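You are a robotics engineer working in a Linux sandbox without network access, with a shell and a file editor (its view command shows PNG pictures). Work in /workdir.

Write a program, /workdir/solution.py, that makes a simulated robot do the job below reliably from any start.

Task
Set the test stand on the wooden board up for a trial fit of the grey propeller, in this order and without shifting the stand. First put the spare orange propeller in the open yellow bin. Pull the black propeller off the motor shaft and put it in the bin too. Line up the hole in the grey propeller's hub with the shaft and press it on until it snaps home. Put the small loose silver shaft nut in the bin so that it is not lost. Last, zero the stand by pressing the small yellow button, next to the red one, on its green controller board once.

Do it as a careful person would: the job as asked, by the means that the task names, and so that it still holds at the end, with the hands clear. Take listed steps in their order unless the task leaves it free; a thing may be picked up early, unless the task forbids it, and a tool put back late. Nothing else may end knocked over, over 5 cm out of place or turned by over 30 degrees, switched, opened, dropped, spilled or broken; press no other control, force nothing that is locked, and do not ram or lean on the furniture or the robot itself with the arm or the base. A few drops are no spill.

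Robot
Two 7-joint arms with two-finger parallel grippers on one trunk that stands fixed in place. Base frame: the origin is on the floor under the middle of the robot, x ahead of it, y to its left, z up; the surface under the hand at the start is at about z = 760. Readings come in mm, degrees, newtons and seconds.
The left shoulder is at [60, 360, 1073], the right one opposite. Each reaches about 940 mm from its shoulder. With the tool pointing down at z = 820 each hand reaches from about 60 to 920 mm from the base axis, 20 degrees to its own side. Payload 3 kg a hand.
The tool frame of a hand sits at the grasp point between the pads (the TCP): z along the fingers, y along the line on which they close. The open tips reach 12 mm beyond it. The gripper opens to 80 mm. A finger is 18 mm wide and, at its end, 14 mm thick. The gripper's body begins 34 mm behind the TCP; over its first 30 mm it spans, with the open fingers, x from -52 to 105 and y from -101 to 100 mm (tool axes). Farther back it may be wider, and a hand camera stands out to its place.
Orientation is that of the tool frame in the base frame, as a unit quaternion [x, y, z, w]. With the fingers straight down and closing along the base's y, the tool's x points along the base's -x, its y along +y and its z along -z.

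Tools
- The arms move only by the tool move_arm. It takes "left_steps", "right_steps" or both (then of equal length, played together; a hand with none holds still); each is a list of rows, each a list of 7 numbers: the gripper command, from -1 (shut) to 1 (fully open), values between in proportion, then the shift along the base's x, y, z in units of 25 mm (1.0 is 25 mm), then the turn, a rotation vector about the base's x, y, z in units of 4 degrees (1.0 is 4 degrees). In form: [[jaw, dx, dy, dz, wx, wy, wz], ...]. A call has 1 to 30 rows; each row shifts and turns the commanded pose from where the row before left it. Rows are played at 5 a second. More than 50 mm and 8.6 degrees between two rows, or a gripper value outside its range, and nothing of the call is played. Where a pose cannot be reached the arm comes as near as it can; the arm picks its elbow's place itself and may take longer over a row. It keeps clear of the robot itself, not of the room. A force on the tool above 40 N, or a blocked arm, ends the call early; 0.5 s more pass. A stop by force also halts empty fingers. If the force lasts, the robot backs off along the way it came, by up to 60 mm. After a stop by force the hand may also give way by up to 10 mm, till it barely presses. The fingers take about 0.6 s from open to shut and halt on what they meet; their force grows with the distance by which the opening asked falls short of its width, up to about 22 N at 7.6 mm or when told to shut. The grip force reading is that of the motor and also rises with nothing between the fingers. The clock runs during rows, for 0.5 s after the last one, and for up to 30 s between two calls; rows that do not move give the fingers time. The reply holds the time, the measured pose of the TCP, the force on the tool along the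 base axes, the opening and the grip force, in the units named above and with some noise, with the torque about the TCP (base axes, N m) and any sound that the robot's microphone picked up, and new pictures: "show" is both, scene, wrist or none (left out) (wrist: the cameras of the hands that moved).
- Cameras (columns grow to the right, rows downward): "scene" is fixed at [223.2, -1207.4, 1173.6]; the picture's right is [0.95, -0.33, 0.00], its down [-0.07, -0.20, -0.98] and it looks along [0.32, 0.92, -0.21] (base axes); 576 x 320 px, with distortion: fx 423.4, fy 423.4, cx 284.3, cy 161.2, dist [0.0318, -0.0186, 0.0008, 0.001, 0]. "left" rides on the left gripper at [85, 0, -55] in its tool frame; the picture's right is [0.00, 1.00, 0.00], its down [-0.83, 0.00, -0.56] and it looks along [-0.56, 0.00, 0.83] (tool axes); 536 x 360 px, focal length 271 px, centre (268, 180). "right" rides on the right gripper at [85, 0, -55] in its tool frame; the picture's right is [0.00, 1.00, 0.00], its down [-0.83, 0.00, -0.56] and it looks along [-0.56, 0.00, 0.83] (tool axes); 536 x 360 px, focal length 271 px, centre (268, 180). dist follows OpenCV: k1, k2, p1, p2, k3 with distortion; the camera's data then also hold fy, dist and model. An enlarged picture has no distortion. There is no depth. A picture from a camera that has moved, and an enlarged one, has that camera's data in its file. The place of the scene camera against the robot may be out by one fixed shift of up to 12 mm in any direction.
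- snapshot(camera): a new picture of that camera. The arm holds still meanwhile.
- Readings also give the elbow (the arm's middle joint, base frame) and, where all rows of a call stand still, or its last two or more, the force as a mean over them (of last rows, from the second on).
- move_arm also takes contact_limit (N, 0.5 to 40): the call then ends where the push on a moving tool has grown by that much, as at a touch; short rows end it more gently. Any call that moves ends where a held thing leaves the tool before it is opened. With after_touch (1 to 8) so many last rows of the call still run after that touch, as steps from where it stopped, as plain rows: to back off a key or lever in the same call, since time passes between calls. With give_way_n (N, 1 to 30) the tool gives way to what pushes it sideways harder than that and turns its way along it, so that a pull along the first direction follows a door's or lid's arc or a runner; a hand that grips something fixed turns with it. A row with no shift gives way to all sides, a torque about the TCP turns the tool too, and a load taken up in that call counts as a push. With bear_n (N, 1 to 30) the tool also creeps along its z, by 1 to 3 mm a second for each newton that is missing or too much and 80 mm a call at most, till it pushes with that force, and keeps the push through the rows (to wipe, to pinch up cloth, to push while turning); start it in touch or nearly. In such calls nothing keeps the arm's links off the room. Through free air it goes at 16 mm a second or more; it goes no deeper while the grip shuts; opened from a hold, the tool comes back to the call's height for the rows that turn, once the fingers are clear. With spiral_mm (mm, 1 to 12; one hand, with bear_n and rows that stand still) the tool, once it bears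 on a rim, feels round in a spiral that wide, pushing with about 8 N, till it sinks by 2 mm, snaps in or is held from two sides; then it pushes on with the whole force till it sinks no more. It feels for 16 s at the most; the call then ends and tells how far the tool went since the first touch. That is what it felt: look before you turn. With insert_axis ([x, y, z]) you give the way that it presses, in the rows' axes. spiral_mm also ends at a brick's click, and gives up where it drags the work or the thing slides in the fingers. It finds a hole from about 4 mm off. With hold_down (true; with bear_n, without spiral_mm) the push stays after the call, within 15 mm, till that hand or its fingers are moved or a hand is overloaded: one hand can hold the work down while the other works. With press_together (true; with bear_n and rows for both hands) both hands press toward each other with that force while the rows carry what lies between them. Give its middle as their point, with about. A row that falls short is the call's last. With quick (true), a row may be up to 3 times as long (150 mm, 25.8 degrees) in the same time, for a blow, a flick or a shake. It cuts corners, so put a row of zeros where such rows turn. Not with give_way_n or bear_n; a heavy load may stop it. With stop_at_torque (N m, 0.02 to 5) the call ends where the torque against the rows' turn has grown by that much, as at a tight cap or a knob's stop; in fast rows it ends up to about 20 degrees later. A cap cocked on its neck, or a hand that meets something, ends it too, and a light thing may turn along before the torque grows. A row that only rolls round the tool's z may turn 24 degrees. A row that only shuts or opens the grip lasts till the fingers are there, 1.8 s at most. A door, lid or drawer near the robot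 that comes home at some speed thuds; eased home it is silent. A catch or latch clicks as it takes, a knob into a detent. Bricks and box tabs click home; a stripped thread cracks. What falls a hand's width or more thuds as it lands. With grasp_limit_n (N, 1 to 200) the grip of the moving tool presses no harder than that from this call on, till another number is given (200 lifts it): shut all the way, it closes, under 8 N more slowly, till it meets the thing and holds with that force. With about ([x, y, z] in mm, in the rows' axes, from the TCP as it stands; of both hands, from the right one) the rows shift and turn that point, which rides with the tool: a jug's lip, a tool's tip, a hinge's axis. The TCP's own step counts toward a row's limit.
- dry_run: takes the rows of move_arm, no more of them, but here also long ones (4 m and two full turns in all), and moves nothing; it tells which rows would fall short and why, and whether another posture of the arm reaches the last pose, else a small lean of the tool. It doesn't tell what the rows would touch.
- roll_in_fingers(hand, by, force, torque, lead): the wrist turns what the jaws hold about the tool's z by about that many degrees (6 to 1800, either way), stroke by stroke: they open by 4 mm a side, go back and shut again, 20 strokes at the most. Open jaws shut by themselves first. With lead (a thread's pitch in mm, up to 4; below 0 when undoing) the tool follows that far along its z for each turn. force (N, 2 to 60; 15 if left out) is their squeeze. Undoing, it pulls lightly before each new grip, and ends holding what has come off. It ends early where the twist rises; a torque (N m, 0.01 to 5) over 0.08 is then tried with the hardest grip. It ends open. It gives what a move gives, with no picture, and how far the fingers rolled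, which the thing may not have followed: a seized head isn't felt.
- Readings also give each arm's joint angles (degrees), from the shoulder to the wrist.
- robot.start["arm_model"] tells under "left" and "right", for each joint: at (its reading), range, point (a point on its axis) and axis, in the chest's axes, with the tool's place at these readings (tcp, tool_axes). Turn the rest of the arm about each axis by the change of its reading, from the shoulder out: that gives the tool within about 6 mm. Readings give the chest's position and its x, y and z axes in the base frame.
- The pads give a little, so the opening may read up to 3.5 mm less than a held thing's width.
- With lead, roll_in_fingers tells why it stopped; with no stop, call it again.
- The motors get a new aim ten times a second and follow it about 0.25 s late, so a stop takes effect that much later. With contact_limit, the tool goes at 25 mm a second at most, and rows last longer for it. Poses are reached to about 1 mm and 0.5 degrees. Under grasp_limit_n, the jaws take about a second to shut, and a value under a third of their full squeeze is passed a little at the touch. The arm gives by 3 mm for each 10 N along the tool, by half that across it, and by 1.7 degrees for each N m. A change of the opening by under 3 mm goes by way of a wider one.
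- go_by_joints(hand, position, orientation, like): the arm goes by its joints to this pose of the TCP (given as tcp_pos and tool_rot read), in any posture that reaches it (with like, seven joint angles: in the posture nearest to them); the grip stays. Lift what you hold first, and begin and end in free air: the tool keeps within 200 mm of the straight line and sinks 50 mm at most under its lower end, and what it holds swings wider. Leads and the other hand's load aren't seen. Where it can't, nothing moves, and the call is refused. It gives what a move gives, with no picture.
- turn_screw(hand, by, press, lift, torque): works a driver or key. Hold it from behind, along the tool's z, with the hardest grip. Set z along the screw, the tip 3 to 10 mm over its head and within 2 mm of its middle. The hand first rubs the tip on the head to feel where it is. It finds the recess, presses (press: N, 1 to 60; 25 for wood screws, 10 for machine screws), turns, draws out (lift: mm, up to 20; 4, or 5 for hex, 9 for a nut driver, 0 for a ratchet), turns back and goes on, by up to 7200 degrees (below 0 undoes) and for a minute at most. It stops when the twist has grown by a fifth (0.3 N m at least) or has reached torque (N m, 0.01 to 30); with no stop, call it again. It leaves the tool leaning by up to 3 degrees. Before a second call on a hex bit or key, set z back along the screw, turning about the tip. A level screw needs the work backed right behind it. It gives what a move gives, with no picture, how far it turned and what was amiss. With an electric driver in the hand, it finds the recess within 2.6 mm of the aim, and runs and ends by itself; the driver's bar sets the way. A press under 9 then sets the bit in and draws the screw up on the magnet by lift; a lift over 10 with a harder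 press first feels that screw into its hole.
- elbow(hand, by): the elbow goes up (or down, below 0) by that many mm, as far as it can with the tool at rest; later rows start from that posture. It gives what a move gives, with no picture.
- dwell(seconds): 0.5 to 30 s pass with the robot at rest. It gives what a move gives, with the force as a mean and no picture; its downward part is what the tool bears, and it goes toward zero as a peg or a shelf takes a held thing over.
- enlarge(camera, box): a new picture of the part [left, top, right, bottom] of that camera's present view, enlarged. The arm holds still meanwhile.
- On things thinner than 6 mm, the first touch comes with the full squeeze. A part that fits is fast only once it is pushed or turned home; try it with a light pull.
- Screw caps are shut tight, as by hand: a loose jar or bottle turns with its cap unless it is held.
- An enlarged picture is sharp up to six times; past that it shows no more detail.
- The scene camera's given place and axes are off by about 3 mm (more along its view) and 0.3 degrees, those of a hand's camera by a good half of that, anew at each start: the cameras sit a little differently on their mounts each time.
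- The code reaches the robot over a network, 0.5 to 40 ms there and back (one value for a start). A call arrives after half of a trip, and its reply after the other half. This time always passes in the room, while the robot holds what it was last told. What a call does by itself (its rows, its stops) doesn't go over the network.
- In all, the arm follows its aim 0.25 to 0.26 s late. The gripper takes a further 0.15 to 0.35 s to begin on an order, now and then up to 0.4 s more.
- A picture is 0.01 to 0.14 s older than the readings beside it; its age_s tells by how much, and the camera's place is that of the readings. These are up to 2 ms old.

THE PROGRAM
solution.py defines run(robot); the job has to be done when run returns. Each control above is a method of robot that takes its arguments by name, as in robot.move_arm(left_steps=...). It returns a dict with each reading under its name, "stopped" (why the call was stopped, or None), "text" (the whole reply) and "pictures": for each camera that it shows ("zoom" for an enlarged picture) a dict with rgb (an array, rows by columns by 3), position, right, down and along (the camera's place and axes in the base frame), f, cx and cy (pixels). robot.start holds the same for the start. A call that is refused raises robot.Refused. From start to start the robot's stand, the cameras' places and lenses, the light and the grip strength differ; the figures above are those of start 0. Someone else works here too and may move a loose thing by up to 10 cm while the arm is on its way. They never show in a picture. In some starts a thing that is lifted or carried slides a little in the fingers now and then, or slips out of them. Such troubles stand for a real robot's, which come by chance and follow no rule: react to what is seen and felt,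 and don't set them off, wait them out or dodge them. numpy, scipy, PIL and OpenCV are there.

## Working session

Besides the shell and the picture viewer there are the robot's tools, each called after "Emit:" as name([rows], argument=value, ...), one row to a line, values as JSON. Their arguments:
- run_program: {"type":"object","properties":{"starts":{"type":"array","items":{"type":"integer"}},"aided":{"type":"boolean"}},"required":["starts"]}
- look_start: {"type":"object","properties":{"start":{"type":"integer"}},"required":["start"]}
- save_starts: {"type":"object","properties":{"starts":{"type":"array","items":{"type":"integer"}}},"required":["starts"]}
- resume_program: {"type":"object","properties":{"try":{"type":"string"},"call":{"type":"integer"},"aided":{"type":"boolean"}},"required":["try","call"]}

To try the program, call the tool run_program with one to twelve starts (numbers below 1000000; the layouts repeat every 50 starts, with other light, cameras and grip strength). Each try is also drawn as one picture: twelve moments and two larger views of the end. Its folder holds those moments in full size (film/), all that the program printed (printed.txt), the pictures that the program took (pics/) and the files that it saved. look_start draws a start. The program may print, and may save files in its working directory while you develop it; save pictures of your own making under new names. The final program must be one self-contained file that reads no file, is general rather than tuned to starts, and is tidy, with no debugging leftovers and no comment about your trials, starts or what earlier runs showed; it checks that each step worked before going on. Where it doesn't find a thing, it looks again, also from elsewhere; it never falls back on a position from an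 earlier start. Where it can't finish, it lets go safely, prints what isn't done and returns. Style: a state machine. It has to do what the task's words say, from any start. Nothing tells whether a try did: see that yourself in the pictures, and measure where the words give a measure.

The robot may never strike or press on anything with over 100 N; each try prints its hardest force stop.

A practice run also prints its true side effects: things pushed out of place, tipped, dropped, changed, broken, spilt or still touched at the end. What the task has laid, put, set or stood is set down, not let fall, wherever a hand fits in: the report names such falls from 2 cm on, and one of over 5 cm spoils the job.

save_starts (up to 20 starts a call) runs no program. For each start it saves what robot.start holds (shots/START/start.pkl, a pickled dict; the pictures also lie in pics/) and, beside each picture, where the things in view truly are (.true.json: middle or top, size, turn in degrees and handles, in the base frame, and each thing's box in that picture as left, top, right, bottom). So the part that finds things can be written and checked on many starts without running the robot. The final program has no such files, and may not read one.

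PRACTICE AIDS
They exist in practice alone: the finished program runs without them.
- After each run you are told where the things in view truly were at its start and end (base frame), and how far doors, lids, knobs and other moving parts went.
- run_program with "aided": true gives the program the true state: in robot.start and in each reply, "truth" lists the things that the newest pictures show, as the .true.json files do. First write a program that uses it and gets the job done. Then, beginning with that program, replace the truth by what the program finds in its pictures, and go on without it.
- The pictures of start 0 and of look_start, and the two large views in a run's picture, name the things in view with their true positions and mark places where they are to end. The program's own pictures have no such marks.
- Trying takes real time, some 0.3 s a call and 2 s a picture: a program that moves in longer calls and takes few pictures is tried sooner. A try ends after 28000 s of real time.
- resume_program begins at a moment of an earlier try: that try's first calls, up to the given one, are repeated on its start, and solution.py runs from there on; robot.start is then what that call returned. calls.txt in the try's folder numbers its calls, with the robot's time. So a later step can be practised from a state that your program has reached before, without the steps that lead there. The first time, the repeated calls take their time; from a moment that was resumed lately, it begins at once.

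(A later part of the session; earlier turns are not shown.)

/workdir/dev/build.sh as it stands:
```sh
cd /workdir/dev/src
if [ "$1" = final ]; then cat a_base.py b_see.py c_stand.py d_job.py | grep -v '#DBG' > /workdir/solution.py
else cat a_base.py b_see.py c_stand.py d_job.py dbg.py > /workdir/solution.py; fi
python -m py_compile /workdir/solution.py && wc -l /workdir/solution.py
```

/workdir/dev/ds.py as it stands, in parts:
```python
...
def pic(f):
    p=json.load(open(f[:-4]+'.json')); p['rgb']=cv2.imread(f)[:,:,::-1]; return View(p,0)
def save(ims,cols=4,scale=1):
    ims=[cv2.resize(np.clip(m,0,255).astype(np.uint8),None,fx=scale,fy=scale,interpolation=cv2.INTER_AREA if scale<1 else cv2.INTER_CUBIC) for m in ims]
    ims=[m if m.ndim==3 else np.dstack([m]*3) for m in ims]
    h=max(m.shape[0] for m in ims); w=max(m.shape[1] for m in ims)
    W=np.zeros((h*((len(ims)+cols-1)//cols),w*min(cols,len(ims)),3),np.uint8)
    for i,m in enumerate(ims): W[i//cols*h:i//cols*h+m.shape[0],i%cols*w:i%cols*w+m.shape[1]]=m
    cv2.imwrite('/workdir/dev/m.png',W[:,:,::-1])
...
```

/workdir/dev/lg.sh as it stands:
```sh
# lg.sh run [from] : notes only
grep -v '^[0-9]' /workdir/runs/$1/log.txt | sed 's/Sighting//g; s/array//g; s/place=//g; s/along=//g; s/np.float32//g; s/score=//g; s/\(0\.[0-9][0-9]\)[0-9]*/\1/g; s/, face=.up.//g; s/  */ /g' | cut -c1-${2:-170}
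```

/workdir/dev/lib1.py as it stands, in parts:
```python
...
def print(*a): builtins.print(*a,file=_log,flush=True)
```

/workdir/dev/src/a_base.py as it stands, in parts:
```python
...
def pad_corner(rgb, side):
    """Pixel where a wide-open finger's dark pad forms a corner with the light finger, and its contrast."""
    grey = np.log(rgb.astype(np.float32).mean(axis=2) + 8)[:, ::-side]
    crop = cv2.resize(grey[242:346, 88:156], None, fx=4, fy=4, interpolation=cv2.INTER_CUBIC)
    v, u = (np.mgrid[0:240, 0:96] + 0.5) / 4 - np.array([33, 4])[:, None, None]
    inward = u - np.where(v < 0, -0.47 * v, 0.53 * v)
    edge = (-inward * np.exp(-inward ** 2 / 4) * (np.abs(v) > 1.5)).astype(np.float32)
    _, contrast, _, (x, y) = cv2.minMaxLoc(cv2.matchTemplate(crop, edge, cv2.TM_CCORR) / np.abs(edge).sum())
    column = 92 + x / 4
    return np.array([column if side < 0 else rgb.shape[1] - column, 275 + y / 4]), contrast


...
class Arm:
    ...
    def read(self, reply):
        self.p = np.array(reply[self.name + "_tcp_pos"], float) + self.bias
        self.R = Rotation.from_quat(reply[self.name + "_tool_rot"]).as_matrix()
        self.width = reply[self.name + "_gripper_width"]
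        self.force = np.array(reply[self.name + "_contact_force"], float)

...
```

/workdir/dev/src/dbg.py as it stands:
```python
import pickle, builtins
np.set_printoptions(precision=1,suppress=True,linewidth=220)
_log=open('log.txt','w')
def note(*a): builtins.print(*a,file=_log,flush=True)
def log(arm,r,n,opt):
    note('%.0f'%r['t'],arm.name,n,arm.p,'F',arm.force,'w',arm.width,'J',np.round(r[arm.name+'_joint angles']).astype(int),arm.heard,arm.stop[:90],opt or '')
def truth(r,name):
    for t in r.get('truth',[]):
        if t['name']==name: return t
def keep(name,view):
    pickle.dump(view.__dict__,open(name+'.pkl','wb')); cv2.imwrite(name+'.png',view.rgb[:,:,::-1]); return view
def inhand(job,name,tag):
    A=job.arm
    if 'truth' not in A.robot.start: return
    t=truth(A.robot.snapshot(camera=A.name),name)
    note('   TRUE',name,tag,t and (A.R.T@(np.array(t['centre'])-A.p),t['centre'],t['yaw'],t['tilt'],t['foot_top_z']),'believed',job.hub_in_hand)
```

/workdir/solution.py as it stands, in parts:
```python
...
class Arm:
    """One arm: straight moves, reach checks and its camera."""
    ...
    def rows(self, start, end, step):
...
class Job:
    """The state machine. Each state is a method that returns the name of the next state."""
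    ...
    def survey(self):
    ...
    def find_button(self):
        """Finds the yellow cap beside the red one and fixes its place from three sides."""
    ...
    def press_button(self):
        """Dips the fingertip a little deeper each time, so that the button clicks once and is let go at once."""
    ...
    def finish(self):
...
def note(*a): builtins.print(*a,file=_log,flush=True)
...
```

```bash
cd /workdir; grep -n -A14 'pull_propeller' runs/030_start4/log.txt | cut -c1-260; tail -30 runs/030_start4/calls.txt | head -5; echo ---; cat runs/030_start5/printed.txt; bash dev/lg.sh 030_start5 200 | sed -n 14,70p
```

```text
54:>>>> pull_propeller black
55-132 left 3 [779.4 -69.  875.1] F [ 0.2 -0.7  0.1] w 32.6 J [ 26  56   2  72  98  38 -74]   
56-shaft [-0.6 -0.6 -0.5]
57-134 left 4 [793.8 -83.9 874.6] F [-0.4 -0.1 -0.3] w 32.6 J [ 27  61   1  65  95  37 -69]   
58-135 left 5 [803.6 -93.1 874.8] F [ 0.8 -0.3  0. ] w 32.6 J [ 28  64   0  60  93  37 -65]   {'contact_limit': 4}
59-136 left 2 [804.7 -93.  874.2] F [-0.3 -0.3 -0.7] w 32.6 J [ 28  64   0  59  93  37 -65]   {'contact_limit': 4}
60-138 left 4 [804.5 -93.  874.4] F [-1.2 -0.8 -0.3] w 13.6 J [ 28  64   0  59  93  37 -64]   
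61-141 left 11 [783.1 -73.7 874.4] F [-0.6 -0.2 -0.1] w 13.6 J [ 26  58   2  70  97  37 -72] heard: pop  
62-   TRUE black propeller pulled (array([-4.5,  0.9,  5.7]), [789.0, -78.0, 874.0], -134.0, 90, [797.0, 952.0]) believed [-3.4  0.   5.2]
63-142 left 3 [754.2 -45.6 904.6] F [ 0.2 -0.1 -0.5] w 13.6 J [ 25  47   1  84 100  39 -76]   
64->>>> hand_over black
65-144 left 13 [ 631.  -129.6  909.5] F [-1.5 -1.4  0.4] w 0.0 J [ 31  38   7  97  96  32 -39]  stopped in row 8 (left hand): the held thing left the tool; the commanded pose is now the  
66->>>> recover black
67-146 left 4 [ 634.  -128.4  909.7] F [-0.7  0.1 -0.4] w 24.1 J [ 31  38   7  97  96  32 -39]   
68-147 left 6 [ 631.9 -106.   923.1] F [ 0.1 -0.1 -0.2] w 24.1 J [ 30  35   7 100  96  33 -39]   
87 180.1 s dry_run
88 185.2 s move_arm
89 185.2 s snapshot
90 191.7 s move_arm
91 193.4 s move_arm
---
fetch_propeller: the black propeller does not lie still
fetch_propeller: the black propeller does not lie still
fetch_propeller: the black propeller does not lie still
fetch_propeller: the black propeller does not lie still
fetch_propeller: the black propeller does not lie still
fetch_propeller: the black propeller does not lie still
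fetch_propeller: the black propeller does not lie still
Not done: the black propeller is not in the bin; the grey propeller is not on the shaft; the shaft nut is not in the bin; the stand is not zeroed
>>>> check_bin orange
in bin (([463.2, 221.4, 770. ]), ([0.8, 0.5, 0. ]), 0.86)
>>>> measure_shaft black
shaft [0.2 0.2 0.8] [0.5 0.5 0.7]
>>>> pull_propeller black
shaft [-0.2 -0.2 -0.2]
 TRUE black propeller pulled (([-4. , 0.2, 5.4]), [689.0, -27.0, 875.0], -134.0, 90, [797.0, 953.0]) believed [-3.4 0. 5.2]
>>>> hand_over black
 TRUE black propeller giving (([-4. , 0.6, 5.3]), [433.0, -150.0, 860.0], -96.0, 45, [778.0, 941.0]) believed [-3.4 0. 5.2]
 TRUE black propeller taken (([-81.2, 0.4, 48.3]), [433.0, -150.0, 860.0], -107.0, 63, [760.0, 961.0]) believed [-3.4 0. 5.2]
>>>> lay_in_bin black
 TRUE black propeller over bin (([-81.2, -0.1, 47.6]), [447.0, 229.0, 831.0], 168.0, 105, [736.0, 926.0]) believed [-3.4 0. 5.2]
 TRUE black propeller down (([-83.6, -0.4, 42.4]), [450.0, 229.0, 812.0], 174.0, 106, [714.0, 910.0]) believed [-3.4 0. 5.2]
>>>> check_bin black
in bin None
>>>> fetch_propeller black
close look None
close look (([603. , 645.8, 766. ]), ([-0., 1., 0.]), 0.66)
near (([603.1, 663.5, 766. ]), ([0., 1., 0.]), 0.57, face='down')
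close look (([603.1, 608.2, 766. ]), ([-0., 1., 0.]), 0.67)
near (([603.7, 629.2, 766. ]), ([-0., 1., 0.]), 0.57)
close look (([602.9, 662.7, 766. ]), ([0., 1., 0.]), 0.66, face='down')
near (([595. , 678.8, 766. ]), ([0., 1., 0.]), 0.57, face='down')
close look (([603.4, 535.9, 766. ]), ([0., 1., 0.]), 0.67, face='down')
near (([603.2, 559.9, 766. ]), ([0., 1., 0.]), 0.54, face='down')
>>>> recover black
>>>> fetch_propeller black
close look (([603.1, 589.1, 766. ]), ([0., 1., 0.]), 0.69, face='down')
near (([603.2, 613.1, 766. ]), ([0., 1., 0.]), 0.57, face='down')
close look (([595. , 657.5, 766. ]), ([0., 1., 0.]), 0.65, face='down')
near (([603.1, 681.4, 766. ]), ([0., 1., 0.]), 0.55, face='down')
close look (([602.9, 605.6, 766. ]), ([-0., 1., 0.]), 0.67)
near (([603.5, 629.5, 766. ]), ([-0., 1., 0.]), 0.57)
close look (([602.7, 661.9, 766. ]), ([0., 1., 0.]), 0.67, face='down')
near (([595.1, 677.9, 766. ]), ([0., 1., 0.]), 0.58, face='down')
>>>> recover black
>>>> fetch_propeller black
close look (([602.9, 597.3, 766. ]), ([-0., 1., 0.]), 0.67)
near (([603.5, 621.3, 766. ]), ([-0., 1., 0.]), 0.57)
close look (([603.4, 533. , 766. ]), ([0., 1., 0.]), 0.65, face='down')
near (([603.1, 557. , 766. ]), ([0., 1., 0.]), 0.56, face='down')
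close look (([603.4, 585.8, 766. ]), ([0., 1., 0.]), 0.65, face='down')
near (([603. , 609.1, 766. ]), ([0., 1., 0.]), 0.57, face='down')
close look (([603.1, 622.7, 766. ]), ([-0., 1., 0.]), 0.65)
near (([602.9, 646.7, 766. ]), ([0., 1., 0.]), 0.57, face='down')
>>>> recover black
>>>> fetch_propeller black
close look (([603.2, 680.9, 766. ]), ([0., 1., 0.]), 0.69, face='down')
near (([595.1, 697. , 766. ]), ([0., 1., 0.]), 0.55, face='down')
close look (([603.2, 580.2, 766. ]), ([0., 1., 0.]), 0.69, face='down')
near (([603.2, 604.3, 766. ]), ([0., 1., 0.]), 0.58, face='down')
close look (([603.1, 578.6, 766. ]), ([0., 1., 0.]), 0.65, face='down')
near (([603. , 602.1, 766. ]), ([0., 1., 0.]), 0.58, face='down')
close look (([603.4, 581.8, 766. ]), ([0., 1., 0.]), 0.68, face='down')
near (([603.4, 605.8, 766. ]), ([0., 1., 0.]), 0.56, face='down')
>>>> recover black
>>>> fetch_propeller black
```

View /workdir/runs/030_start4/film.png

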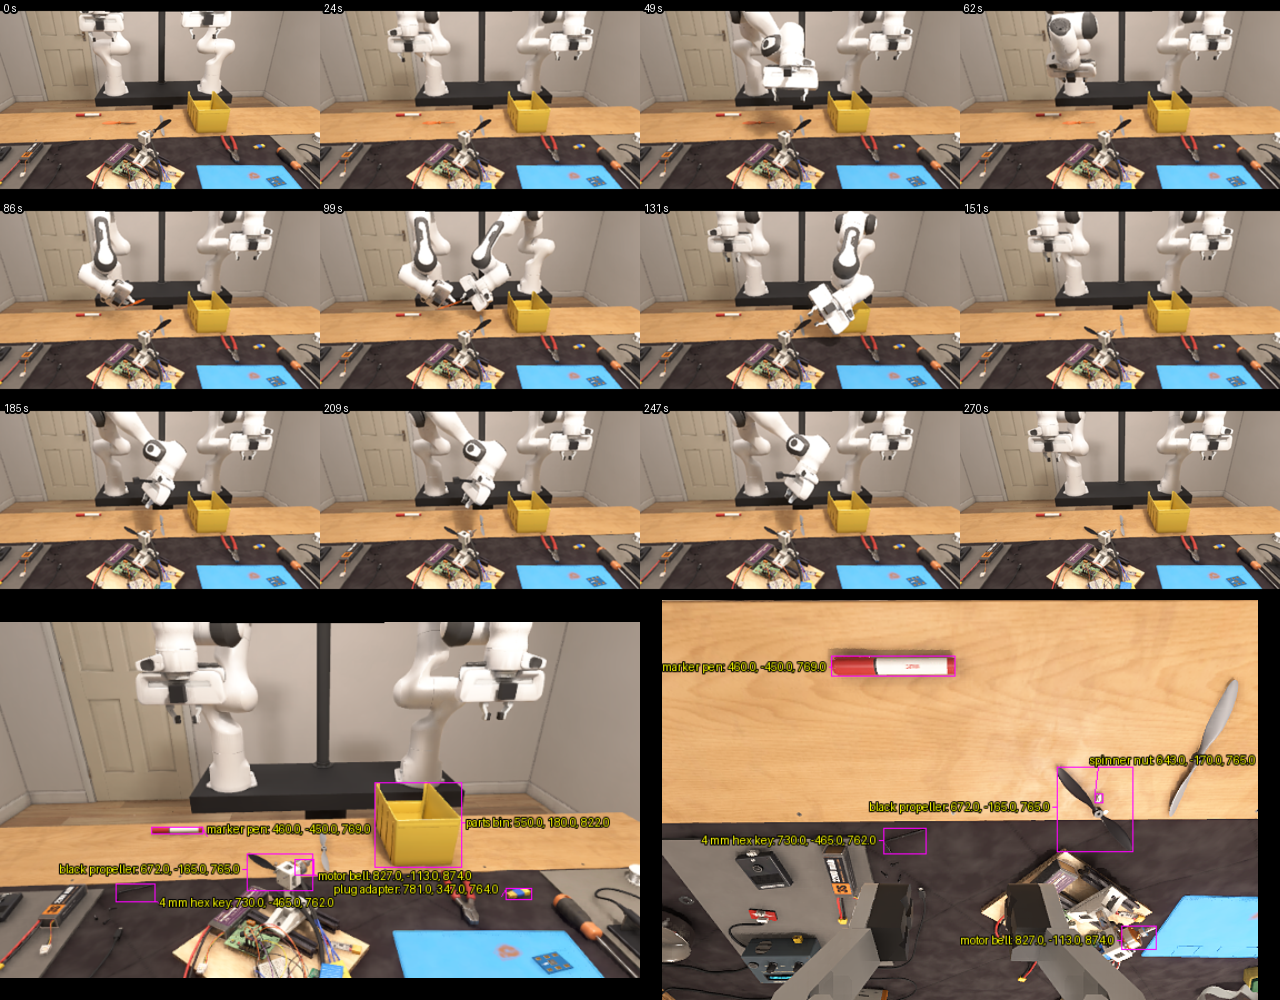

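```bash
cd /workdir; ls runs/030_start5/pics | grep png | head -40 | tr '\n' ' '; grep -n 'snapshot\|enlarge' runs/030_start5/calls.txt | head -34 | tr '\n' ';'; echo; cat dev/ds.py; echo; cat runs/030_start3/printed.txt; bash dev/lg.sh 030_start3 200 | sed -n 4,30p
```

```text
000_left.png 000_right.png 000_scene.png 006_right.png 011_left.png 015_left.png 019_right.png 023_zoom.png 024_zoom.png 030_right.png 034_right.png 041_right.png 051_right.png 059_left.png 063_left.png 065_left.png 071_left.png 074_zoom.png 075_left.png 077_zoom.png 083_left.png 092_left.png 100_right.png 103_right.png 105_right.png 111_left.png 114_left.png 117_left.png 122_right.png 127_left.png 131_right.png 136_left.png 140_left.png 143_left.png 147_left.png 151_left.png 154_left.png 158_left.png 161_left.png 165_left.png 5:5 7.1 s snapshot;9:9 27.7 s snapshot;12:12 32.3 s snapshot;15:15 37.0 s snapshot;18:18 48.3 s enlarge;19:19 49.4 s enlarge;22:22 60.0 s snapshot;25:25 67.3 s snapshot;31:31 75.4 s snapshot;39:39 91.0 s snapshot;45:45 100.9 s snapshot;48:48 108.2 s snapshot;50:50 110.7 s snapshot;55:55 120.0 s snapshot;57:57 127.7 s enlarge;58:58 127.8 s snapshot;60:60 129.0 s enlarge;65:65 136.3 s snapshot;73:73 147.5 s snapshot;80:80 158.9 s snapshot;82:82 163.4 s snapshot;84:84 166.1 s snapshot;89:89 175.0 s snapshot;92:92 177.7 s snapshot;95:95 181.3 s snapshot;99:99 191.7 s snapshot;103:103 199.6 s snapshot;107:107 209.5 s snapshot;111:111 219.4 s snapshot;114:114 229.6 s snapshot;117:117 241.4 s snapshot;120:120 248.3 s snapshot;123:123 260.9 s snapshot;126:126 267.6 s snapshot;
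import glob,pickle,json,sys
src=''.join(open('/workdir/dev/src/'+f).read() for f in ('a_base.py','b_see.py','c_stand.py') if glob.glob('/workdir/dev/src/'+f))
exec(src)
np.set_printoptions(precision=2,suppress=True,linewidth=200)
RUNS=sorted(glob.glob('/workdir/runs/02[34]_start*'))
def lv(d,n):
    v=View.__new__(View); v.__dict__.update(pickle.load(open(f'{d}/{n}.pkl','rb'))); return v
def off(d): return pickle.load(open(d+'/off.pkl','rb'))
def old(f):
    return View(pickle.load(open(f,'rb')),0)
def pic(f):
    p=json.load(open(f[:-4]+'.json')); p['rgb']=cv2.imread(f)[:,:,::-1]; return View(p,0)
def save(ims,cols=4,scale=1):
    ims=[cv2.resize(np.clip(m,0,255).astype(np.uint8),None,fx=scale,fy=scale,interpolation=cv2.INTER_AREA if scale<1 else cv2.INTER_CUBIC) for m in ims]
    ims=[m if m.ndim==3 else np.dstack([m]*3) for m in ims]
    h=max(m.shape[0] for m in ims); w=max(m.shape[1] for m in ims)
    W=np.zeros((h*((len(ims)+cols-1)//cols),w*min(cols,len(ims)),3),np.uint8)
    for i,m in enumerate(ims): W[i//cols*h:i//cols*h+m.shape[0],i%cols*w:i%cols*w+m.shape[1]]=m
    cv2.imwrite('/workdir/dev/m.png',W[:,:,::-1])
C0=np.array([811.3,-97.3,874.]); A0=heading(136); B0=heading(46)*cos(44)+UP*sin(44)
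def note(*a): print('  ',*a)

lay_in_bin: the orange propeller slipped out of the left hand
All steps are done.
>>>> fetch_propeller orange
close look (([ 500.1, -220.1, 766. ]), ([0., 1., 0.]), 0.84)
near (([ 500.2, -220.4, 766. ]), ([0., 1., 0.]), 0.71)
 TRUE orange propeller picked (([-4.5, -0.4, 9.8]), [501.0, -220.0, 765.0], -90.0, 1, [760.0, 770.0]) believed [-4.5 0. 10.4]
>>>> hand_over orange
 TRUE orange propeller giving (([-4.6, 0.3, 8.7]), [483.0, -152.0, 861.0], 132.0, 44, [850.0, 872.0]) believed [-4.5 0. 10.4]
 TRUE orange propeller taken (([-61.3, 0.7, 46.7]), [484.0, -152.0, 860.0], 132.0, 28, [849.0, 870.0]) believed [-4.5 0. 10.4]
>>>> lay_in_bin orange
>>>> recover orange
>>>> fetch_propeller orange
close look (([ 450.7, -228.5, 766. ]), ([0.9, 0.4, 0. ]), 0.81)
near (([ 450.5, -228.3, 766. ]), ([0.9, 0.4, 0. ]), 0.72)
 TRUE orange propeller picked (([-4.3, -0.2, 9.9]), [450.0, -228.0, 765.0], -156.0, 0, [760.0, 770.0]) believed [-4.9 -0. 10.1]
>>>> hand_over orange
 TRUE orange propeller giving (([-4.6, 0.7, 9.4]), [483.0, -151.0, 861.0], 132.0, 45, [849.0, 872.0]) believed [-4.9 -0. 10.1]
 TRUE orange propeller taken (([-60.4, 1.8, 45.4]), [483.0, -151.0, 860.0], 131.0, 28, [849.0, 871.0]) believed [-4.9 -0. 10.1]
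>>>> lay_in_bin orange
 TRUE orange propeller over bin (([-58.4, -1.8, 46.4]), [502.0, 233.0, 834.0], 19.0, 75, [775.0, 892.0]) believed [-4.9 -0. 10.1]
 TRUE orange propeller down (([-59.7, -1.5, 45.4]), [501.0, 232.0, 811.0], 19.0, 75, [755.0, 868.0]) believed [-4.9 -0. 10.1]
>>>> check_bin orange
in bin (([518.9, 213.9, 770. ]), ([0.8, 0.6, 0. ]), 0.82)
>>>> measure_shaft black
shaft [-1. -1.1 0.9] [0.5 0.5 0.7]
>>>> pull_propeller black
shaft [-0.2 -0.2 -0.1]
 TRUE black propeller pulled (([-4.9, 1.2, 5.6]), [739.0, -25.0, 874.0], -134.0, 90, [796.0, 951.0]) believed [-3.4 0. 5.2]
>>>> hand_over black
```

```bash
cd /workdir; cat runs/030_start1/printed.txt; sed -n '/fetch_propeller grey/,/check_fit/p' runs/030_start1/log.txt | cut -c1-230; echo; sed -n '/find_button/,$p' runs/030_start3/log.txt | cut -c1-200
```

```text
fit_propeller: the grey propeller did not snap home
All steps are done.
>>>> fetch_propeller grey
188 left 11 [518.5   2.8 922.2] F [-0.3  0.1 -0.1] w 32.5 J [18 34 17 93 10 83 31]   
close look Sighting(place=array([479.5,  -1.1, 766. ]), along=array([1., 0., 0.]), score=0.9374200701713562, face='up')
193 left 7 [480.1  -2.4 818.8] F [-0.4  0.2 -0.2] w 32.5 J [ 20  40  16 101  10  70  30]   
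near Sighting(place=array([479.2,  -1.2, 766. ]), along=array([1., 0., 0.]), score=0.7189351916313171, face='up')
195 left 4 [481.3  -1.1 784.2] F [-0.1 -0.2  0.5] w 32.5 J [ 21  44  16 100   9  68  29]   
197 left 10 [481.5  -1.3 775.1] F [0.1 0.7 0.5] w 32.5 J [ 21  45  16 100   9  67  29]  stopped in row 7 (left hand): the force on the tool changed by as much as was asked; the c {'contact_limit': 3}
198 left 2 [480.7  -0.9 776.3] F [-0.5 -0.4  0.3] w 32.5 J [ 21  44  16 100   9  67  29]   
200 left 4 [480.7  -0.9 776.3] F [0.7 0.  0. ] w 13.0 J [ 21  44  16 100   9  67  29]   
   TRUE grey propeller picked (array([-5.9,  0.8,  9.6]), [480.0, 0.0, 765.0], 0.0, 0, [760.0, 769.0]) believed [-5.6 -0.  10.5]
201 left 4 [480.1  -0.7 826. ] F [ 0.1  0.3 -1. ] w 13.0 J [ 20  39  16 101  10  71  30]   
>>>> fit_propeller grey
206 left 20 [679.6  42.8 886. ] F [ 0.5 -0.8  0.1] w 13.0 J [-19  46  47 107  91  22 -97]   
flange [-0.2 -0.2 -0.2]
207 left 3 [677.7 -16.7 875.2] F [0.2 0.5 0.2] w 13.0 J [-12  51  47 101  95  18 -99]   
face [ 0.1 -0.1  0.2] 0.5675671877499916 0.6322829068308247
held hub [-0.1 -0.1  0. ] 1.0 0.5675671877499916
   TRUE grey propeller before fit (array([-5.6,  1.3,  9.6]), [686.0, -24.0, 874.0], 47.0, 90, [794.0, 955.0]) believed [-5.6 -0.1 10.5]
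208 left 4 [687.8 -26.3 876.2] F [-0.5 -0.6  0. ] w 13.0 J [-10  51  46  98  91  17 -95]   
209 left 2 [687.7 -26.3 876. ] F [-0.3 -0.5 -0.5] w 13.0 J [-10  51  46  98  91  17 -95]   
210 left 2 [689.  -26.3 875.8] F [-0.7 -0.6 -0.2] w 13.0 J [-10  52  46  98  90  18 -94]   
211 left 2 [688.1 -26.  875.6] F [-0.2 -0.1 -0.2] w 13.0 J [-10  52  46  98  91  18 -95]   
229 left 5 [691.8 -28.2 875.6] F [-1.5  1.5  0. ] w 13.0 J [ -8  51  45  97  90  17 -94]   {'bear_n': 4, 'spiral_mm': 2.5, 'insert_axis': [0.7313537016191705, -0.6819983600624986, -0.0]}
inserted 13.812529661266344
>>>> recover grey
231 left 9 [659.7   2.4 876.3] F [0.1 0.1 1. ] w 13.0 J [ -15   47   47  106   97   20 -101]   
236 left 21 [434.8  -1.4 805.4] F [ 0.   1.4 -0.9] w 13.0 J [ 18  36  21 111  10  63  32]   
239 left 16 [433.8  -2.1 776. ] F [0.3 0.7 0.3] w 13.0 J [ 18  40  20 110  10  60  32]  stopped in row 12 (left hand): the force on the tool changed by as much as was asked; the  {'contact_limit': 3}
240 left 4 [433.8  -2.1 776. ] F [ 0.8 -0.4  0.3] w 30.3 J [ 18  40  20 110  10  60  32]   
242 left 5 [433.2  -1.8 837. ] F [ 0.  -0.1 -0.1] w 30.3 J [ 17  32  21 112  11  66  32]   
>>>> fetch_propeller grey
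245 left 10 [470.9  -1.2 921.6] F [-0.6 -0.3 -0.5] w 30.3 J [ 16  28  21 104  10  78  33]   
close look Sighting(place=array([432.5,  -2. , 766. ]), along=array([1., 0., 0.]), score=0.9218471646308899, face='up')
250 left 7 [433.9  -1.9 818.7] F [ 0.1 -0.6 -0.1] w 32.2 J [ 18  35  20 111  10  64  32]   
near Sighting(place=array([432.1,  -1.9, 766. ]), along=array([1., 0., 0.]), score=0.7369542717933655, face='up')
253 left 4 [433.5  -2.4 784.7] F [ 0.  -0.8  0. ] w 32.2 J [ 19  39  20 110  10  61  32]   
254 left 10 [434.   -2.2 775.1] F [0.  0.  0.2] w 32.2 J [ 19  40  19 110  10  60  32]  stopped in row 7 (left hand): the force on the tool changed by as much as was asked; the c {'contact_limit': 3}
255 left 2 [434.   -2.  776.1] F [ 0.1 -0.2  0.8] w 32.2 J [ 19  40  19 110  10  60  32]   
257 left 4 [434.   -2.  776.1] F [-0.5  0.3  0.2] w 12.8 J [ 19  40  19 110  10  60  32]   
   TRUE grey propeller picked (array([-5.6,  1. ,  9.7]), [433.0, -1.0, 765.0], 1.0, 0, [760.0, 769.0]) believed [-5.   0.  10.6]
258 left 4 [434.2  -1.7 827.4] F [-0.9 -0.3 -1.4] w 12.8 J [ 18  34  20 112  11  65  32]   
>>>> fit_propeller grey
263 left 20 [679.8  41.1 886.2] F [-0.1  0.3 -0.4] w 12.8 J [-20  47  48 107  90  21 -96]   
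flange [ 0.   0.  -0.1]
264 left 3 [679.1 -19.6 877.5] F [-0.3 -0.5 -0.8] w 12.8 J [-13  52  49 100  94  16 -99]   
face [-0.2 -0.1 -0.1] 0.5655780022458671 0.647785964664719
held hub [-0.2 -0.1  0. ] 0.75 0.5655780022458671
   TRUE grey propeller before fit (array([-5.9,  1.4, 10.1]), [688.0, -27.0, 876.0], 47.0, 90, [796.0, 957.0]) believed [-5.2 -0.1 10.5]
266 left 4 [688.3 -26.3 876.4] F [0.3 0.3 0. ] w 12.8 J [-11  52  47  98  90  17 -94]   
267 left 2 [688.9 -27.7 876.3] F [ 0.3 -0.6 -0.2] w 12.8 J [-10  52  47  98  90  17 -94]   
268 left 2 [688.6 -25.9 875.4] F [-0.7 -0.3  0.6] w 12.8 J [-10  52  47  98  90  16 -96]   
268 left 2 [688.6 -26.2 875.5] F [ 0.2 -0.3 -0.2] w 12.8 J [-11  52  47  98  90  17 -94]   
274 left 5 [702.1 -38.9 875.5] F [-0.5 -0.3  0.1] w 12.8 J [ -8  54  46  94  87  17 -91] heard: snap stopped in row 5 (left hand): it sank and bears again, or is held from two sides; the comm {'bear_n': 4, 'spiral_mm': 2.5, 'inser
inserted -0.8148106320903412
276 left 4 [702.1 -38.9 875.5] F [ 0.7  0.8 -0.6] w 32.1 J [ -8  54  46  94  87  17 -91]   
278 left 6 [676.9 -14.2 875.4] F [0.5 0.3 1. ] w 32.1 J [-13  51  48 101  92  18 -98]   
>>>> check_fit grey

>>>> find_button zero
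349 left 10 [ 478.7  379.9 1082.3] F [0.7 0.1 0.7] w 19.9 J [-54 -33  45 140  25  67 -24]   
355 right 26 [ 849.3 -184.2  969. ] F [-0.1  0.3 -0.9] w 0.0 J [   6   43    8   78   -2   37 -120]   
356 right 5 [ 799.2 -226.5  904.8] F [-0.2 -0.2  0. ] w 0.0 J [   3   38    7   97    1   23 -123]   
358 right 6 [ 866.4 -180.8  826.6] F [0.7 0.3 0.3] w 0.0 J [   8   60    6   69   -2   28 -119]   
button [ 860.  -183.1  783.7] [ 860.1 -183.2  782.9] 0.17729718167256656
>>>> press_button zero
359 right 4 [ 866.5 -180.5  807.9] F [ 0.3 -0.8  0.2] w 0.0 J [   8   62    6   68   -3   27 -119]   
360 right 2 [ 865.2 -180.9  808.9] F [-0.6 -1.   0.1] w 0.0 J [   8   62    6   69   -3   27 -119]   
361 right 2 [ 865.4 -181.8  807.9] F [-0.3  0.3 -0.3] w 0.0 J [   8   62    6   69   -3   27 -119]   
362 right 2 [ 866.4 -180.5  809.2] F [-0.1  0.7  0. ] w 0.0 J [   8   62    6   68   -3   27 -119]   
363 right 2 [ 865.4 -180.8  808.6] F [ 0.6  0.4 -0.2] w 0.0 J [   8   62    6   68   -3   27 -118]   
364 right 2 [ 866.1 -180.1  807.9] F [0.4 0.4 0.4] w 0.0 J [   8   62    6   68   -3   27 -118]   
365 right 2 [ 866.  -180.5  806.4] F [-0.5  0.7 -0.1] w 0.0 J [   8   62    6   68   -3   27 -118]   
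366 right 2 [ 865.8 -180.5  807.3] F [0.7 0.6 0.7] w 0.0 J [   8   62    6   68   -3   27 -118]   
367 right 2 [ 865.6 -179.6  806.2] F [-0.6 -0.3  0. ] w 0.0 J [   8   62    6   68   -3   27 -118]   
368 right 2 [ 866.7 -180.7  805.6] F [ 0.6 -0.2 -0.4] w 0.0 J [   8   62    6   68   -4   27 -118] heard: click  
click at [1.  0.2 0.2]
370 right 7 [ 808.1 -194.6 1004.8] F [0.7 0.3 0.7] w 0.0 J [   6   32    7   90   -1   35 -119]   
371 right 4 [ 808.2 -194.7 1004.6] F [ 0.2 -0.4 -0.6] w 23.9 J [   6   32    7   90   -1   35 -119]   
373 right 6 [ 798.9 -198.5 1026.3] F [ 0.2 -1.3  0.1] w 23.9 J [   6   29    8   92   -1   36 -119]   
378 right 24 [ 479.9 -380.4 1079.6] F [0.2 0.4 0.4] w 23.9 J [ -3 -23   0 141   0  62  -3]   
```

```bash
cd /workdir; ls runs/030_start3/pics | grep png | tail -8; ls runs/030_start3/film; python - <<'E'
exec(open('/workdir/dev/ds.py').read())
d='/workdir/runs/030_start5/pics/'
save([pic(d+n+'.png').rgb for n in ('111_left','114_left','117_left','143_left')],2)
E
```

```text
190_right.png
194_zoom.png
197_zoom.png
207_left.png
213_zoom.png
216_zoom.png
218_zoom.png
220_zoom.png
00_0s.png
01_29s.png
02_56s.png
03_78s.png
04_100s.png
05_122s.png
06_152s.png
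07_184s.png
08_216s.png
09_256s.png
10_326s.png
11_378s.png
```

View /workdir/dev/m.png

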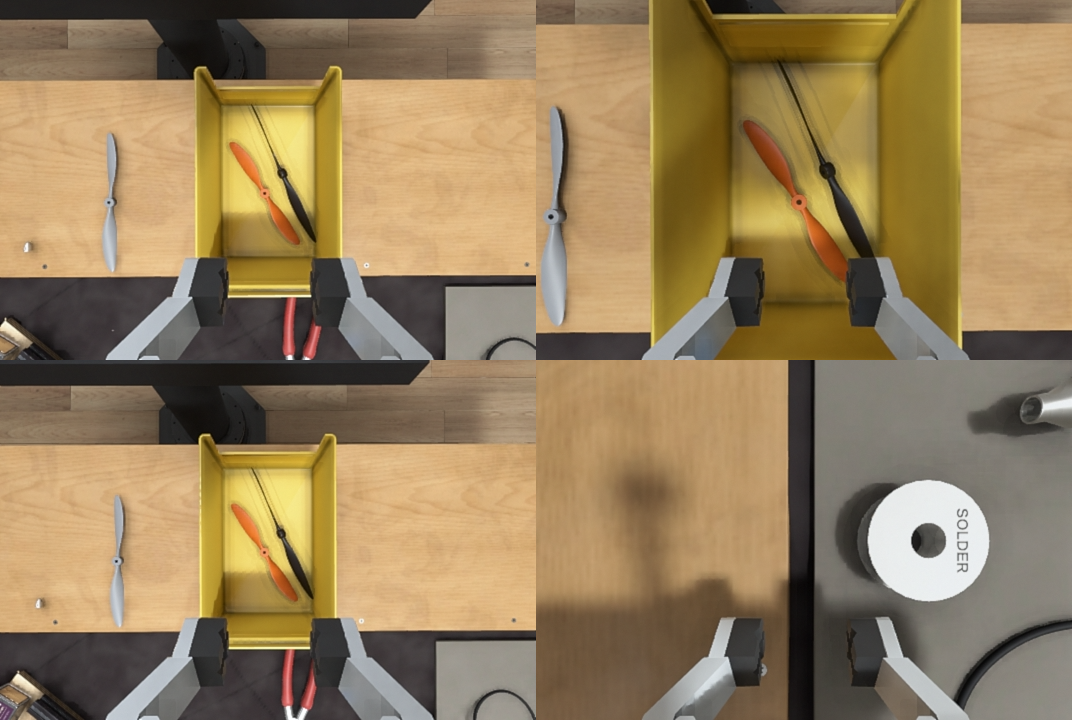

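```bash
cd /workdir; python - <<'E'
exec(open('/workdir/dev/ds.py').read())
d='/workdir/runs/030_start3/'
im=cv2.imread(d+'film.png')[:,:,::-1]
print(im.shape)
save([pic(d+'pics/216_zoom.png').rgb,pic(d+'pics/220_zoom.png').rgb,im[620:980,0:640],im[600:1000,660:1260]],2)
E
```

```text
(1000, 1280, 3)
```

View /workdir/dev/m.png

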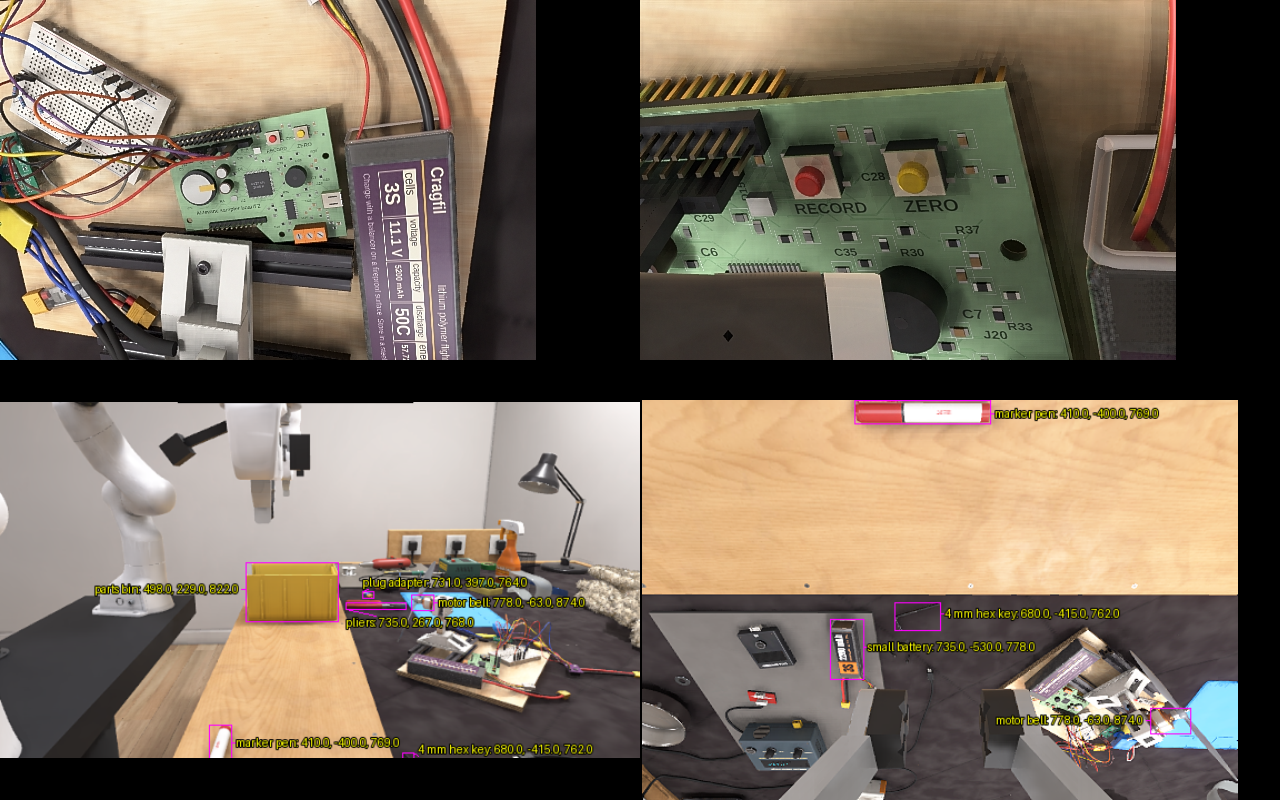

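```bash
cd /workdir; cp -r dev/src dev/src_ctx4; cat > dev/t_press.py <<'E'


def run(robot):
    job=Job(robot); job.survey(); job.undone=['zero']
    def where(tag):
        r=robot.snapshot(camera=job.arm.name)
        note('  TRUTH',tag,[(t['name'],t['centre'],t['yaw'],t['tilt']) for t in r['truth'] if 'button' in t['name'] or 'controller' in t['name']])
    play=Arm.play
    def spy(self,rows,**o):
        ok=play(self,rows,**o)
        if len(rows)==2 and rows[1][3]>0.1: where('dip')
        return ok
    Arm.play=spy
    for k in range(4):
        job.undone=['zero']
        job.find_button(); where('before'); job.press_button()
    job.finish()
E
bash dev/build.sh; cat dev/t_press.py >> solution.py
```

```text
1358 /workdir/solution.py
```

Emit:
run_program(starts=[3,1], aided=true)

```text
start 3: the program crashed; ended at 62 s after 27 calls; force stops 0; side effects: none; picture: runs/031_start3/film.png
truly, at the start (base frame, mm): orange propeller middle [500.0, -220.0, 765.0], turned -90.0 degrees; parts bin middle [500.0, 230.0, 822.0], turned -90.0 degrees; motor bell middle [777.0, -63.0, 874.0], turned to 0.0 degrees (shut 0.0, open 360.0); black propeller middle [761.0, -47.0, 874.0], turned -134.0 degrees; spinner nut middle [593.0, -120.0, 765.0], turned -90.0 degrees; marker pen middle [410.0, -400.0, 769.0], turned -90.0 degrees; 4 mm hex key middle [680.0, -415.0, 762.0], turned -70.0 degrees
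truly, at the end (base frame, mm): orange propeller middle [500.0, -220.0, 765.0], turned -90.0 degrees; parts bin middle [500.0, 230.0, 822.0], turned -90.0 degrees; motor bell middle [777.0, -63.0, 874.0], turned to 0.0 degrees (shut 0.0, open 360.0); black propeller middle [761.0, -47.0, 874.0], turned -134.0 degrees; spinner nut middle [593.0, -120.0, 765.0], turned -90.0 degrees; zero button middle [860.0, -183.0, 785.0], slid to -0.0 (shut 0.0, open 1.0); record button middle [866.0, -171.0, 785.0], slid to -0.0 (shut 0.0, open 1.0); controller board middle [855.0, -147.0, 784.0], turned -29.0 degrees; balance wire middle [869.0, -217.0, 780.0]; balance wire middle [868.0, -217.0, 778.0]; balance wire middle [868.0, -218.0, 776.0]; jumper wire middle [919.0, -140.0, 832.0]; battery lead middle [887.0, -238.0, 774.0]; big battery's balance plug middle [907.0, -227.0, 772.0], turned -99.0 degrees; battery lead middle [887.0, -245.0, 774.0]; jumper wire middle [911.0, -102.0, 824.0]
truly, parts that move: motor bell turns from 0 (shut) to 360 (open) degrees: 0 at the start, 0 to 0 on the way, 0 at the end; zero button slides from 0 (shut) to 1 (open) mm: -0 at the start, -0 to -0 on the way, -0 at the end; record button slides from 0 (shut) to 1 (open) mm: -0 at the start, -0 to -0 on the way, -0 at the end
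Traceback (most recent call last):
  File "solution.py", line 1374, in run
    job.find_button(); where('before'); job.press_button()
                       ~~~~~^^^^^^^^^^
  File "solution.py", line 1365, in where
    note('  TRUTH',tag,[(t['name'],t['centre'],t['yaw'],t['tilt']) for t in r['truth'] if 'button' in t['name'] or 'controller' in t['name']])
                                               ~^^^^^^^
KeyError: 'yaw'

start 1: the program crashed; ended at 63 s after 26 calls; force stops 0; side effects: none; picture: runs/031_start1/film.png
truly, at the start (base frame, mm): orange propeller middle [450.0, -220.0, 765.0], turned -90.0 degrees; parts bin middle [450.0, 230.0, 822.0], turned -90.0 degrees; motor bell middle [727.0, -63.0, 874.0], turned to 0.0 degrees (shut 0.0, open 360.0); black propeller middle [711.0, -47.0, 874.0], turned -134.0 degrees; spinner nut middle [543.0, -120.0, 765.0], turned -90.0 degrees; pliers middle [685.0, 267.0, 768.0], turned -8.0 degrees; grey propeller middle [480.0, 0.0, 765.0], turned 0.0 degrees; plug adapter middle [681.0, 396.0, 764.0], turned -75.0 degrees
truly, at the end (base frame, mm): orange propeller middle [450.0, -220.0, 765.0], turned -90.0 degrees; parts bin middle [450.0, 230.0, 822.0], turned -90.0 degrees; black propeller middle [711.0, -47.0, 874.0], turned -134.0 degrees; spinner nut middle [543.0, -120.0, 765.0], turned -90.0 degrees; zero button middle [810.0, -183.0, 785.0], slid to -0.0 (shut 0.0, open 1.0); record button middle [816.0, -172.0, 785.0], slid to -0.0 (shut 0.0, open 1.0); controller board middle [805.0, -147.0, 784.0], turned -29.0 degrees; balance wire middle [818.0, -217.0, 780.0]; balance wire middle [818.0, -218.0, 778.0]; balance wire middle [818.0, -218.0, 776.0]; jumper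 wire middle [869.0, -140.0, 832.0]; battery lead middle [837.0, -238.0, 774.0]; big battery's balance plug middle [857.0, -227.0, 772.0], turned -99.0 degrees; battery lead middle [837.0, -245.0, 774.0]; jumper wire middle [861.0, -102.0, 824.0]; jumper wire middle [884.0, -120.0, 831.0]
truly, parts that move: motor bell turns from 0 (shut) to 360 (open) degrees: 0 at the start, 0 to 0 on the way, 0 at the end; zero button slides from 0 (shut) to 1 (open) mm: -0 at the start, -0 to -0 on the way, -0 at the end; record button slides from 0 (shut) to 1 (open) mm: -0 at the start, -0 to -0 on the way, -0 at the end
Traceback (most recent call last):
  File "solution.py", line 1374, in run
    job.find_button(); where('before'); job.press_button()
                       ~~~~~^^^^^^^^^^
  File "solution.py", line 1365, in where
    note('  TRUTH',tag,[(t['name'],t['centre'],t['yaw'],t['tilt']) for t in r['truth'] if 'button' in t['name'] or 'controller' in t['name']])
                                               ~^^^^^^^
KeyError: 'yaw'
```

```bash
cd /workdir; sed -i "s/t\['yaw'\],t\['tilt'\])/t.get('yaw'),t.get('tilt'))/; s/'button' in t/'zero' in t/" dev/t_press.py; bash dev/build.sh; cat dev/t_press.py >> solution.py
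```

```text
1358 /workdir/solution.py
```

Emit:
run_program(starts=[3,1], aided=true)

```text
start 3: the program ran to its end; ended at 116 s after 92 calls; force stops 0; side effects: none; picture: runs/032_start3/film.png
truly, at the start (base frame, mm): orange propeller middle [500.0, -220.0, 765.0], turned -90.0 degrees; parts bin middle [500.0, 230.0, 822.0], turned -90.0 degrees; motor bell middle [777.0, -63.0, 874.0], turned to 0.0 degrees (shut 0.0, open 360.0); black propeller middle [761.0, -47.0, 874.0], turned -134.0 degrees; spinner nut middle [593.0, -120.0, 765.0], turned -90.0 degrees; marker pen middle [410.0, -400.0, 769.0], turned -90.0 degrees; 4 mm hex key middle [680.0, -415.0, 762.0], turned -70.0 degrees
truly, at the end (base frame, mm): orange propeller middle [500.0, -220.0, 765.0], turned -90.0 degrees; parts bin middle [500.0, 230.0, 822.0], turned -90.0 degrees; motor bell middle [777.0, -63.0, 874.0], turned to 0.0 degrees (shut 0.0, open 360.0); black propeller middle [761.0, -47.0, 874.0], turned -134.0 degrees; spinner nut middle [593.0, -120.0, 765.0], turned -90.0 degrees; zero button middle [861.0, -183.0, 785.0], slid to -0.0 (shut 0.0, open 1.0); marker pen middle [410.0, -400.0, 769.0], turned -90.0 degrees; 4 mm hex key middle [680.0, -415.0, 762.0], turned -70.0 degrees; plug adapter middle [731.0, 397.0, 764.0], turned -75.0 degrees; pliers middle [735.0, 267.0, 768.0], turned -8.0 degrees; small battery middle [735.0, -530.0, 778.0], turned 178.0 degrees
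truly, parts that move: motor bell turns from 0 (shut) to 360 (open) degrees: 0 at the start, 0 to 0 on the way, 0 at the end; zero button slides from 0 (shut) to 1 (open) mm: -0 at the start, -0 to -0 on the way, -0 at the end; record button slides from 0 (shut) to 1 (open) mm: -0 at the start, -0 to -0 on the way, -0 at the end
All steps are done.

start 1: the program ran to its end; ended at 122 s after 109 calls; force stops 0; side effects: none; picture: runs/032_start1/film.png
truly, at the start (base frame, mm): orange propeller middle [450.0, -220.0, 765.0], turned -90.0 degrees; parts bin middle [450.0, 230.0, 822.0], turned -90.0 degrees; motor bell middle [727.0, -63.0, 874.0], turned to 0.0 degrees (shut 0.0, open 360.0); black propeller middle [711.0, -47.0, 874.0], turned -134.0 degrees; spinner nut middle [543.0, -120.0, 765.0], turned -90.0 degrees; pliers middle [685.0, 267.0, 768.0], turned -8.0 degrees; grey propeller middle [480.0, 0.0, 765.0], turned 0.0 degrees; plug adapter middle [681.0, 396.0, 764.0], turned -75.0 degrees
truly, at the end (base frame, mm): orange propeller middle [450.0, -220.0, 765.0], turned -90.0 degrees; parts bin middle [450.0, 230.0, 822.0], turned -90.0 degrees; motor bell middle [727.0, -63.0, 874.0], turned to 0.0 degrees (shut 0.0, open 360.0); black propeller middle [711.0, -47.0, 874.0], turned -134.0 degrees; spinner nut middle [543.0, -120.0, 765.0], turned -90.0 degrees; zero button middle [811.0, -183.0, 785.0], slid to -0.0 (shut 0.0, open 1.0); marker pen middle [360.0, -400.0, 769.0], turned -90.0 degrees; 4 mm hex key middle [630.0, -415.0, 762.0], turned -70.0 degrees; plug adapter middle [681.0, 396.0, 764.0], turned -75.0 degrees; pliers middle [685.0, 267.0, 768.0], turned -8.0 degrees; small battery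 middle [685.0, -530.0, 778.0], turned 178.0 degrees; logger's USB plug middle [757.0, -399.0, 764.0], turned 96.0 degrees; big battery middle [730.0, -180.0, 781.0], turned 148.0 degrees
truly, parts that move: motor bell turns from 0 (shut) to 360 (open) degrees: 0 at the start, 0 to 0 on the way, 0 at the end; zero button slides from 0 (shut) to 1 (open) mm: -0 at the start, -0 to -0 on the way, -0 at the end; record button slides from 0 (shut) to 1 (open) mm: -0 at the start, -0 to -0 on the way, -0 at the end
All steps are done.
```

```bash
cd /workdir; for s in 3 1; do grep -E 'TRUTH|click|^button' runs/032_start$s/log.txt | sed "s/'zero button', //; s/'controller board', //; s/None, None//; s/\.0//g; s/J \[.*\]//" | uniq -c | cut -c1-150; done
```

```text
      1 button [ 859.9 -182.9  784.2] [ 859.9 -183.1  783.4] 0.1871631106459443
      1   TRUTH before [([860, -183, 785], ), ([855, -147, 784], -29, 90)]
      4   TRUTH dip [([860, -183, 785], ), ([855, -147, 784], -29, 90)]
      1 69 right 2 [ 865.9 -179.9  805.8] F [ 0.7 -0.4  0.4] w 0.2  heard: click  
      1   TRUTH dip [([861, -184, 785], ), ([856, -148, 784], -29, 90)]
      1 click at [ 0.3  0.8 -0. ]
      1 button [ 861.  -183.7  783.2] [ 861.2 -183.8  782.4] 0.19038848331467317
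      1   TRUTH before [([861, -184, 785], ), ([856, -148, 784], -29, 90)]
      2   TRUTH dip [([861, -184, 785], ), ([856, -148, 784], -29, 90)]
      1 81 right 2 [ 867.  -182.6  805.6] F [ 0.2  0.6 -1. ] w 0.2  heard: click  
      1   TRUTH dip [([861, -184, 785], ), ([856, -148, 784], -29, 90)]
      1 click at [ 0.3 -1.1  0.8]
      1 button [ 861.3 -183.5  783.3] [ 861.2 -183.9  782.5] 0.3313506465457793
      1   TRUTH before [([861, -184, 785], ), ([856, -148, 784], -29, 90)]
      1   TRUTH dip [([862, -183, 785], ), ([856, -148, 784], -29, 90)]
      1 92 right 2 [ 866.4 -179.9  805.8] F [0.  0.3 0.1] w 0.2  heard: click  
      1   TRUTH dip [([861, -183, 785], ), ([856, -148, 784], -29, 90)]
      1 click at [-0.6  1.4  0.9]
      1 button [ 860.9 -183.   784.1] [ 860.9 -183.6  783.3] 0.47159376344071047
      1   TRUTH before [([861, -183, 785], ), ([856, -148, 784], -29, 90)]
      3   TRUTH dip [([861, -183, 785], ), ([856, -148, 784], -29, 90)]
      1 106 right 2 [ 864.9 -182.5  805.4] F [ 0.  -0.5 -0.7] w 0.2  heard: click  
      1   TRUTH dip [([861, -183, 785], ), ([855, -148, 784], -29, 90)]
      1 click at [-1.6 -1.7 -0.3]
      1 button [ 809.7 -182.5  784.3] [ 809.7 -183.   783.5] 0.44904493279164265
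      1   TRUTH before [([810, -183, 785], ), ([805, -147, 784], -29, 90)]
      5   TRUTH dip [([810, -183, 785], ), ([805, -147, 784], -29, 90)]
      1 65 right 2 [ 815.7 -179.9  804.8] F [0.7 0.2 0.6] w 0  heard: click  
      1   TRUTH dip [([810, -183, 785], ), ([805, -147, 784], -29, 90)]
      1 click at [ 0.3  0.4 -1.2]
      1 button [ 810.3 -182.7  784.6] [ 810.3 -183.3  783.8] 0.4889533063315293
      1   TRUTH before [([810, -183, 785], ), ([805, -147, 784], -29, 90)]
      4   TRUTH dip [([810, -183, 785], ), ([805, -147, 784], -29, 90)]
      1 78 right 2 [ 814.5 -181.1  805.3] F [ 0.1 -0.2 -0.7] w 0  heard: click  
      1   TRUTH dip [([811, -183, 785], ), ([805, -147, 784], -29, 90)]
      1 click at [-1.4 -0.7 -0.9]
      1 button [ 810.5 -182.6  784.5] [ 810.5 -183.1  783.7] 0.36448102325119786
      1   TRUTH before [([811, -183, 785], ), ([805, -147, 784], -29, 90)]
      5   TRUTH dip [([811, -183, 785], ), ([805, -147, 784], -29, 90)]
      1   TRUTH dip [([811, -183, 785], ), ([805, -147, 784], -28, 90)]
      1 96 right 2 [ 816.1 -180.   806.1] F [ 0.5  0.2 -0.3] w 0  heard: click  
      1   TRUTH dip [([811, -183, 785], ), ([805, -147, 784], -28, 90)]
      1 click at [-0.1  0.4 -0.1]
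      1 button [ 810.9 -182.6  784.1] [ 810.8 -182.9  783.3] 0.28932528529173634
      1   TRUTH before [([811, -183, 785], ), ([805, -147, 784], -28, 90)]
      4   TRUTH dip [([811, -183, 785], ), ([805, -147, 784], -28, 90)]
      1 111 right 2 [ 816.5 -180.3  805.6] F [ 1.7 -0.4  0.5] w 0  heard: click  
      1   TRUTH dip [([811, -183, 785], ), ([805, -147, 784], -28, 90)]
      1 click at [-0.   0.1 -0.2]
```

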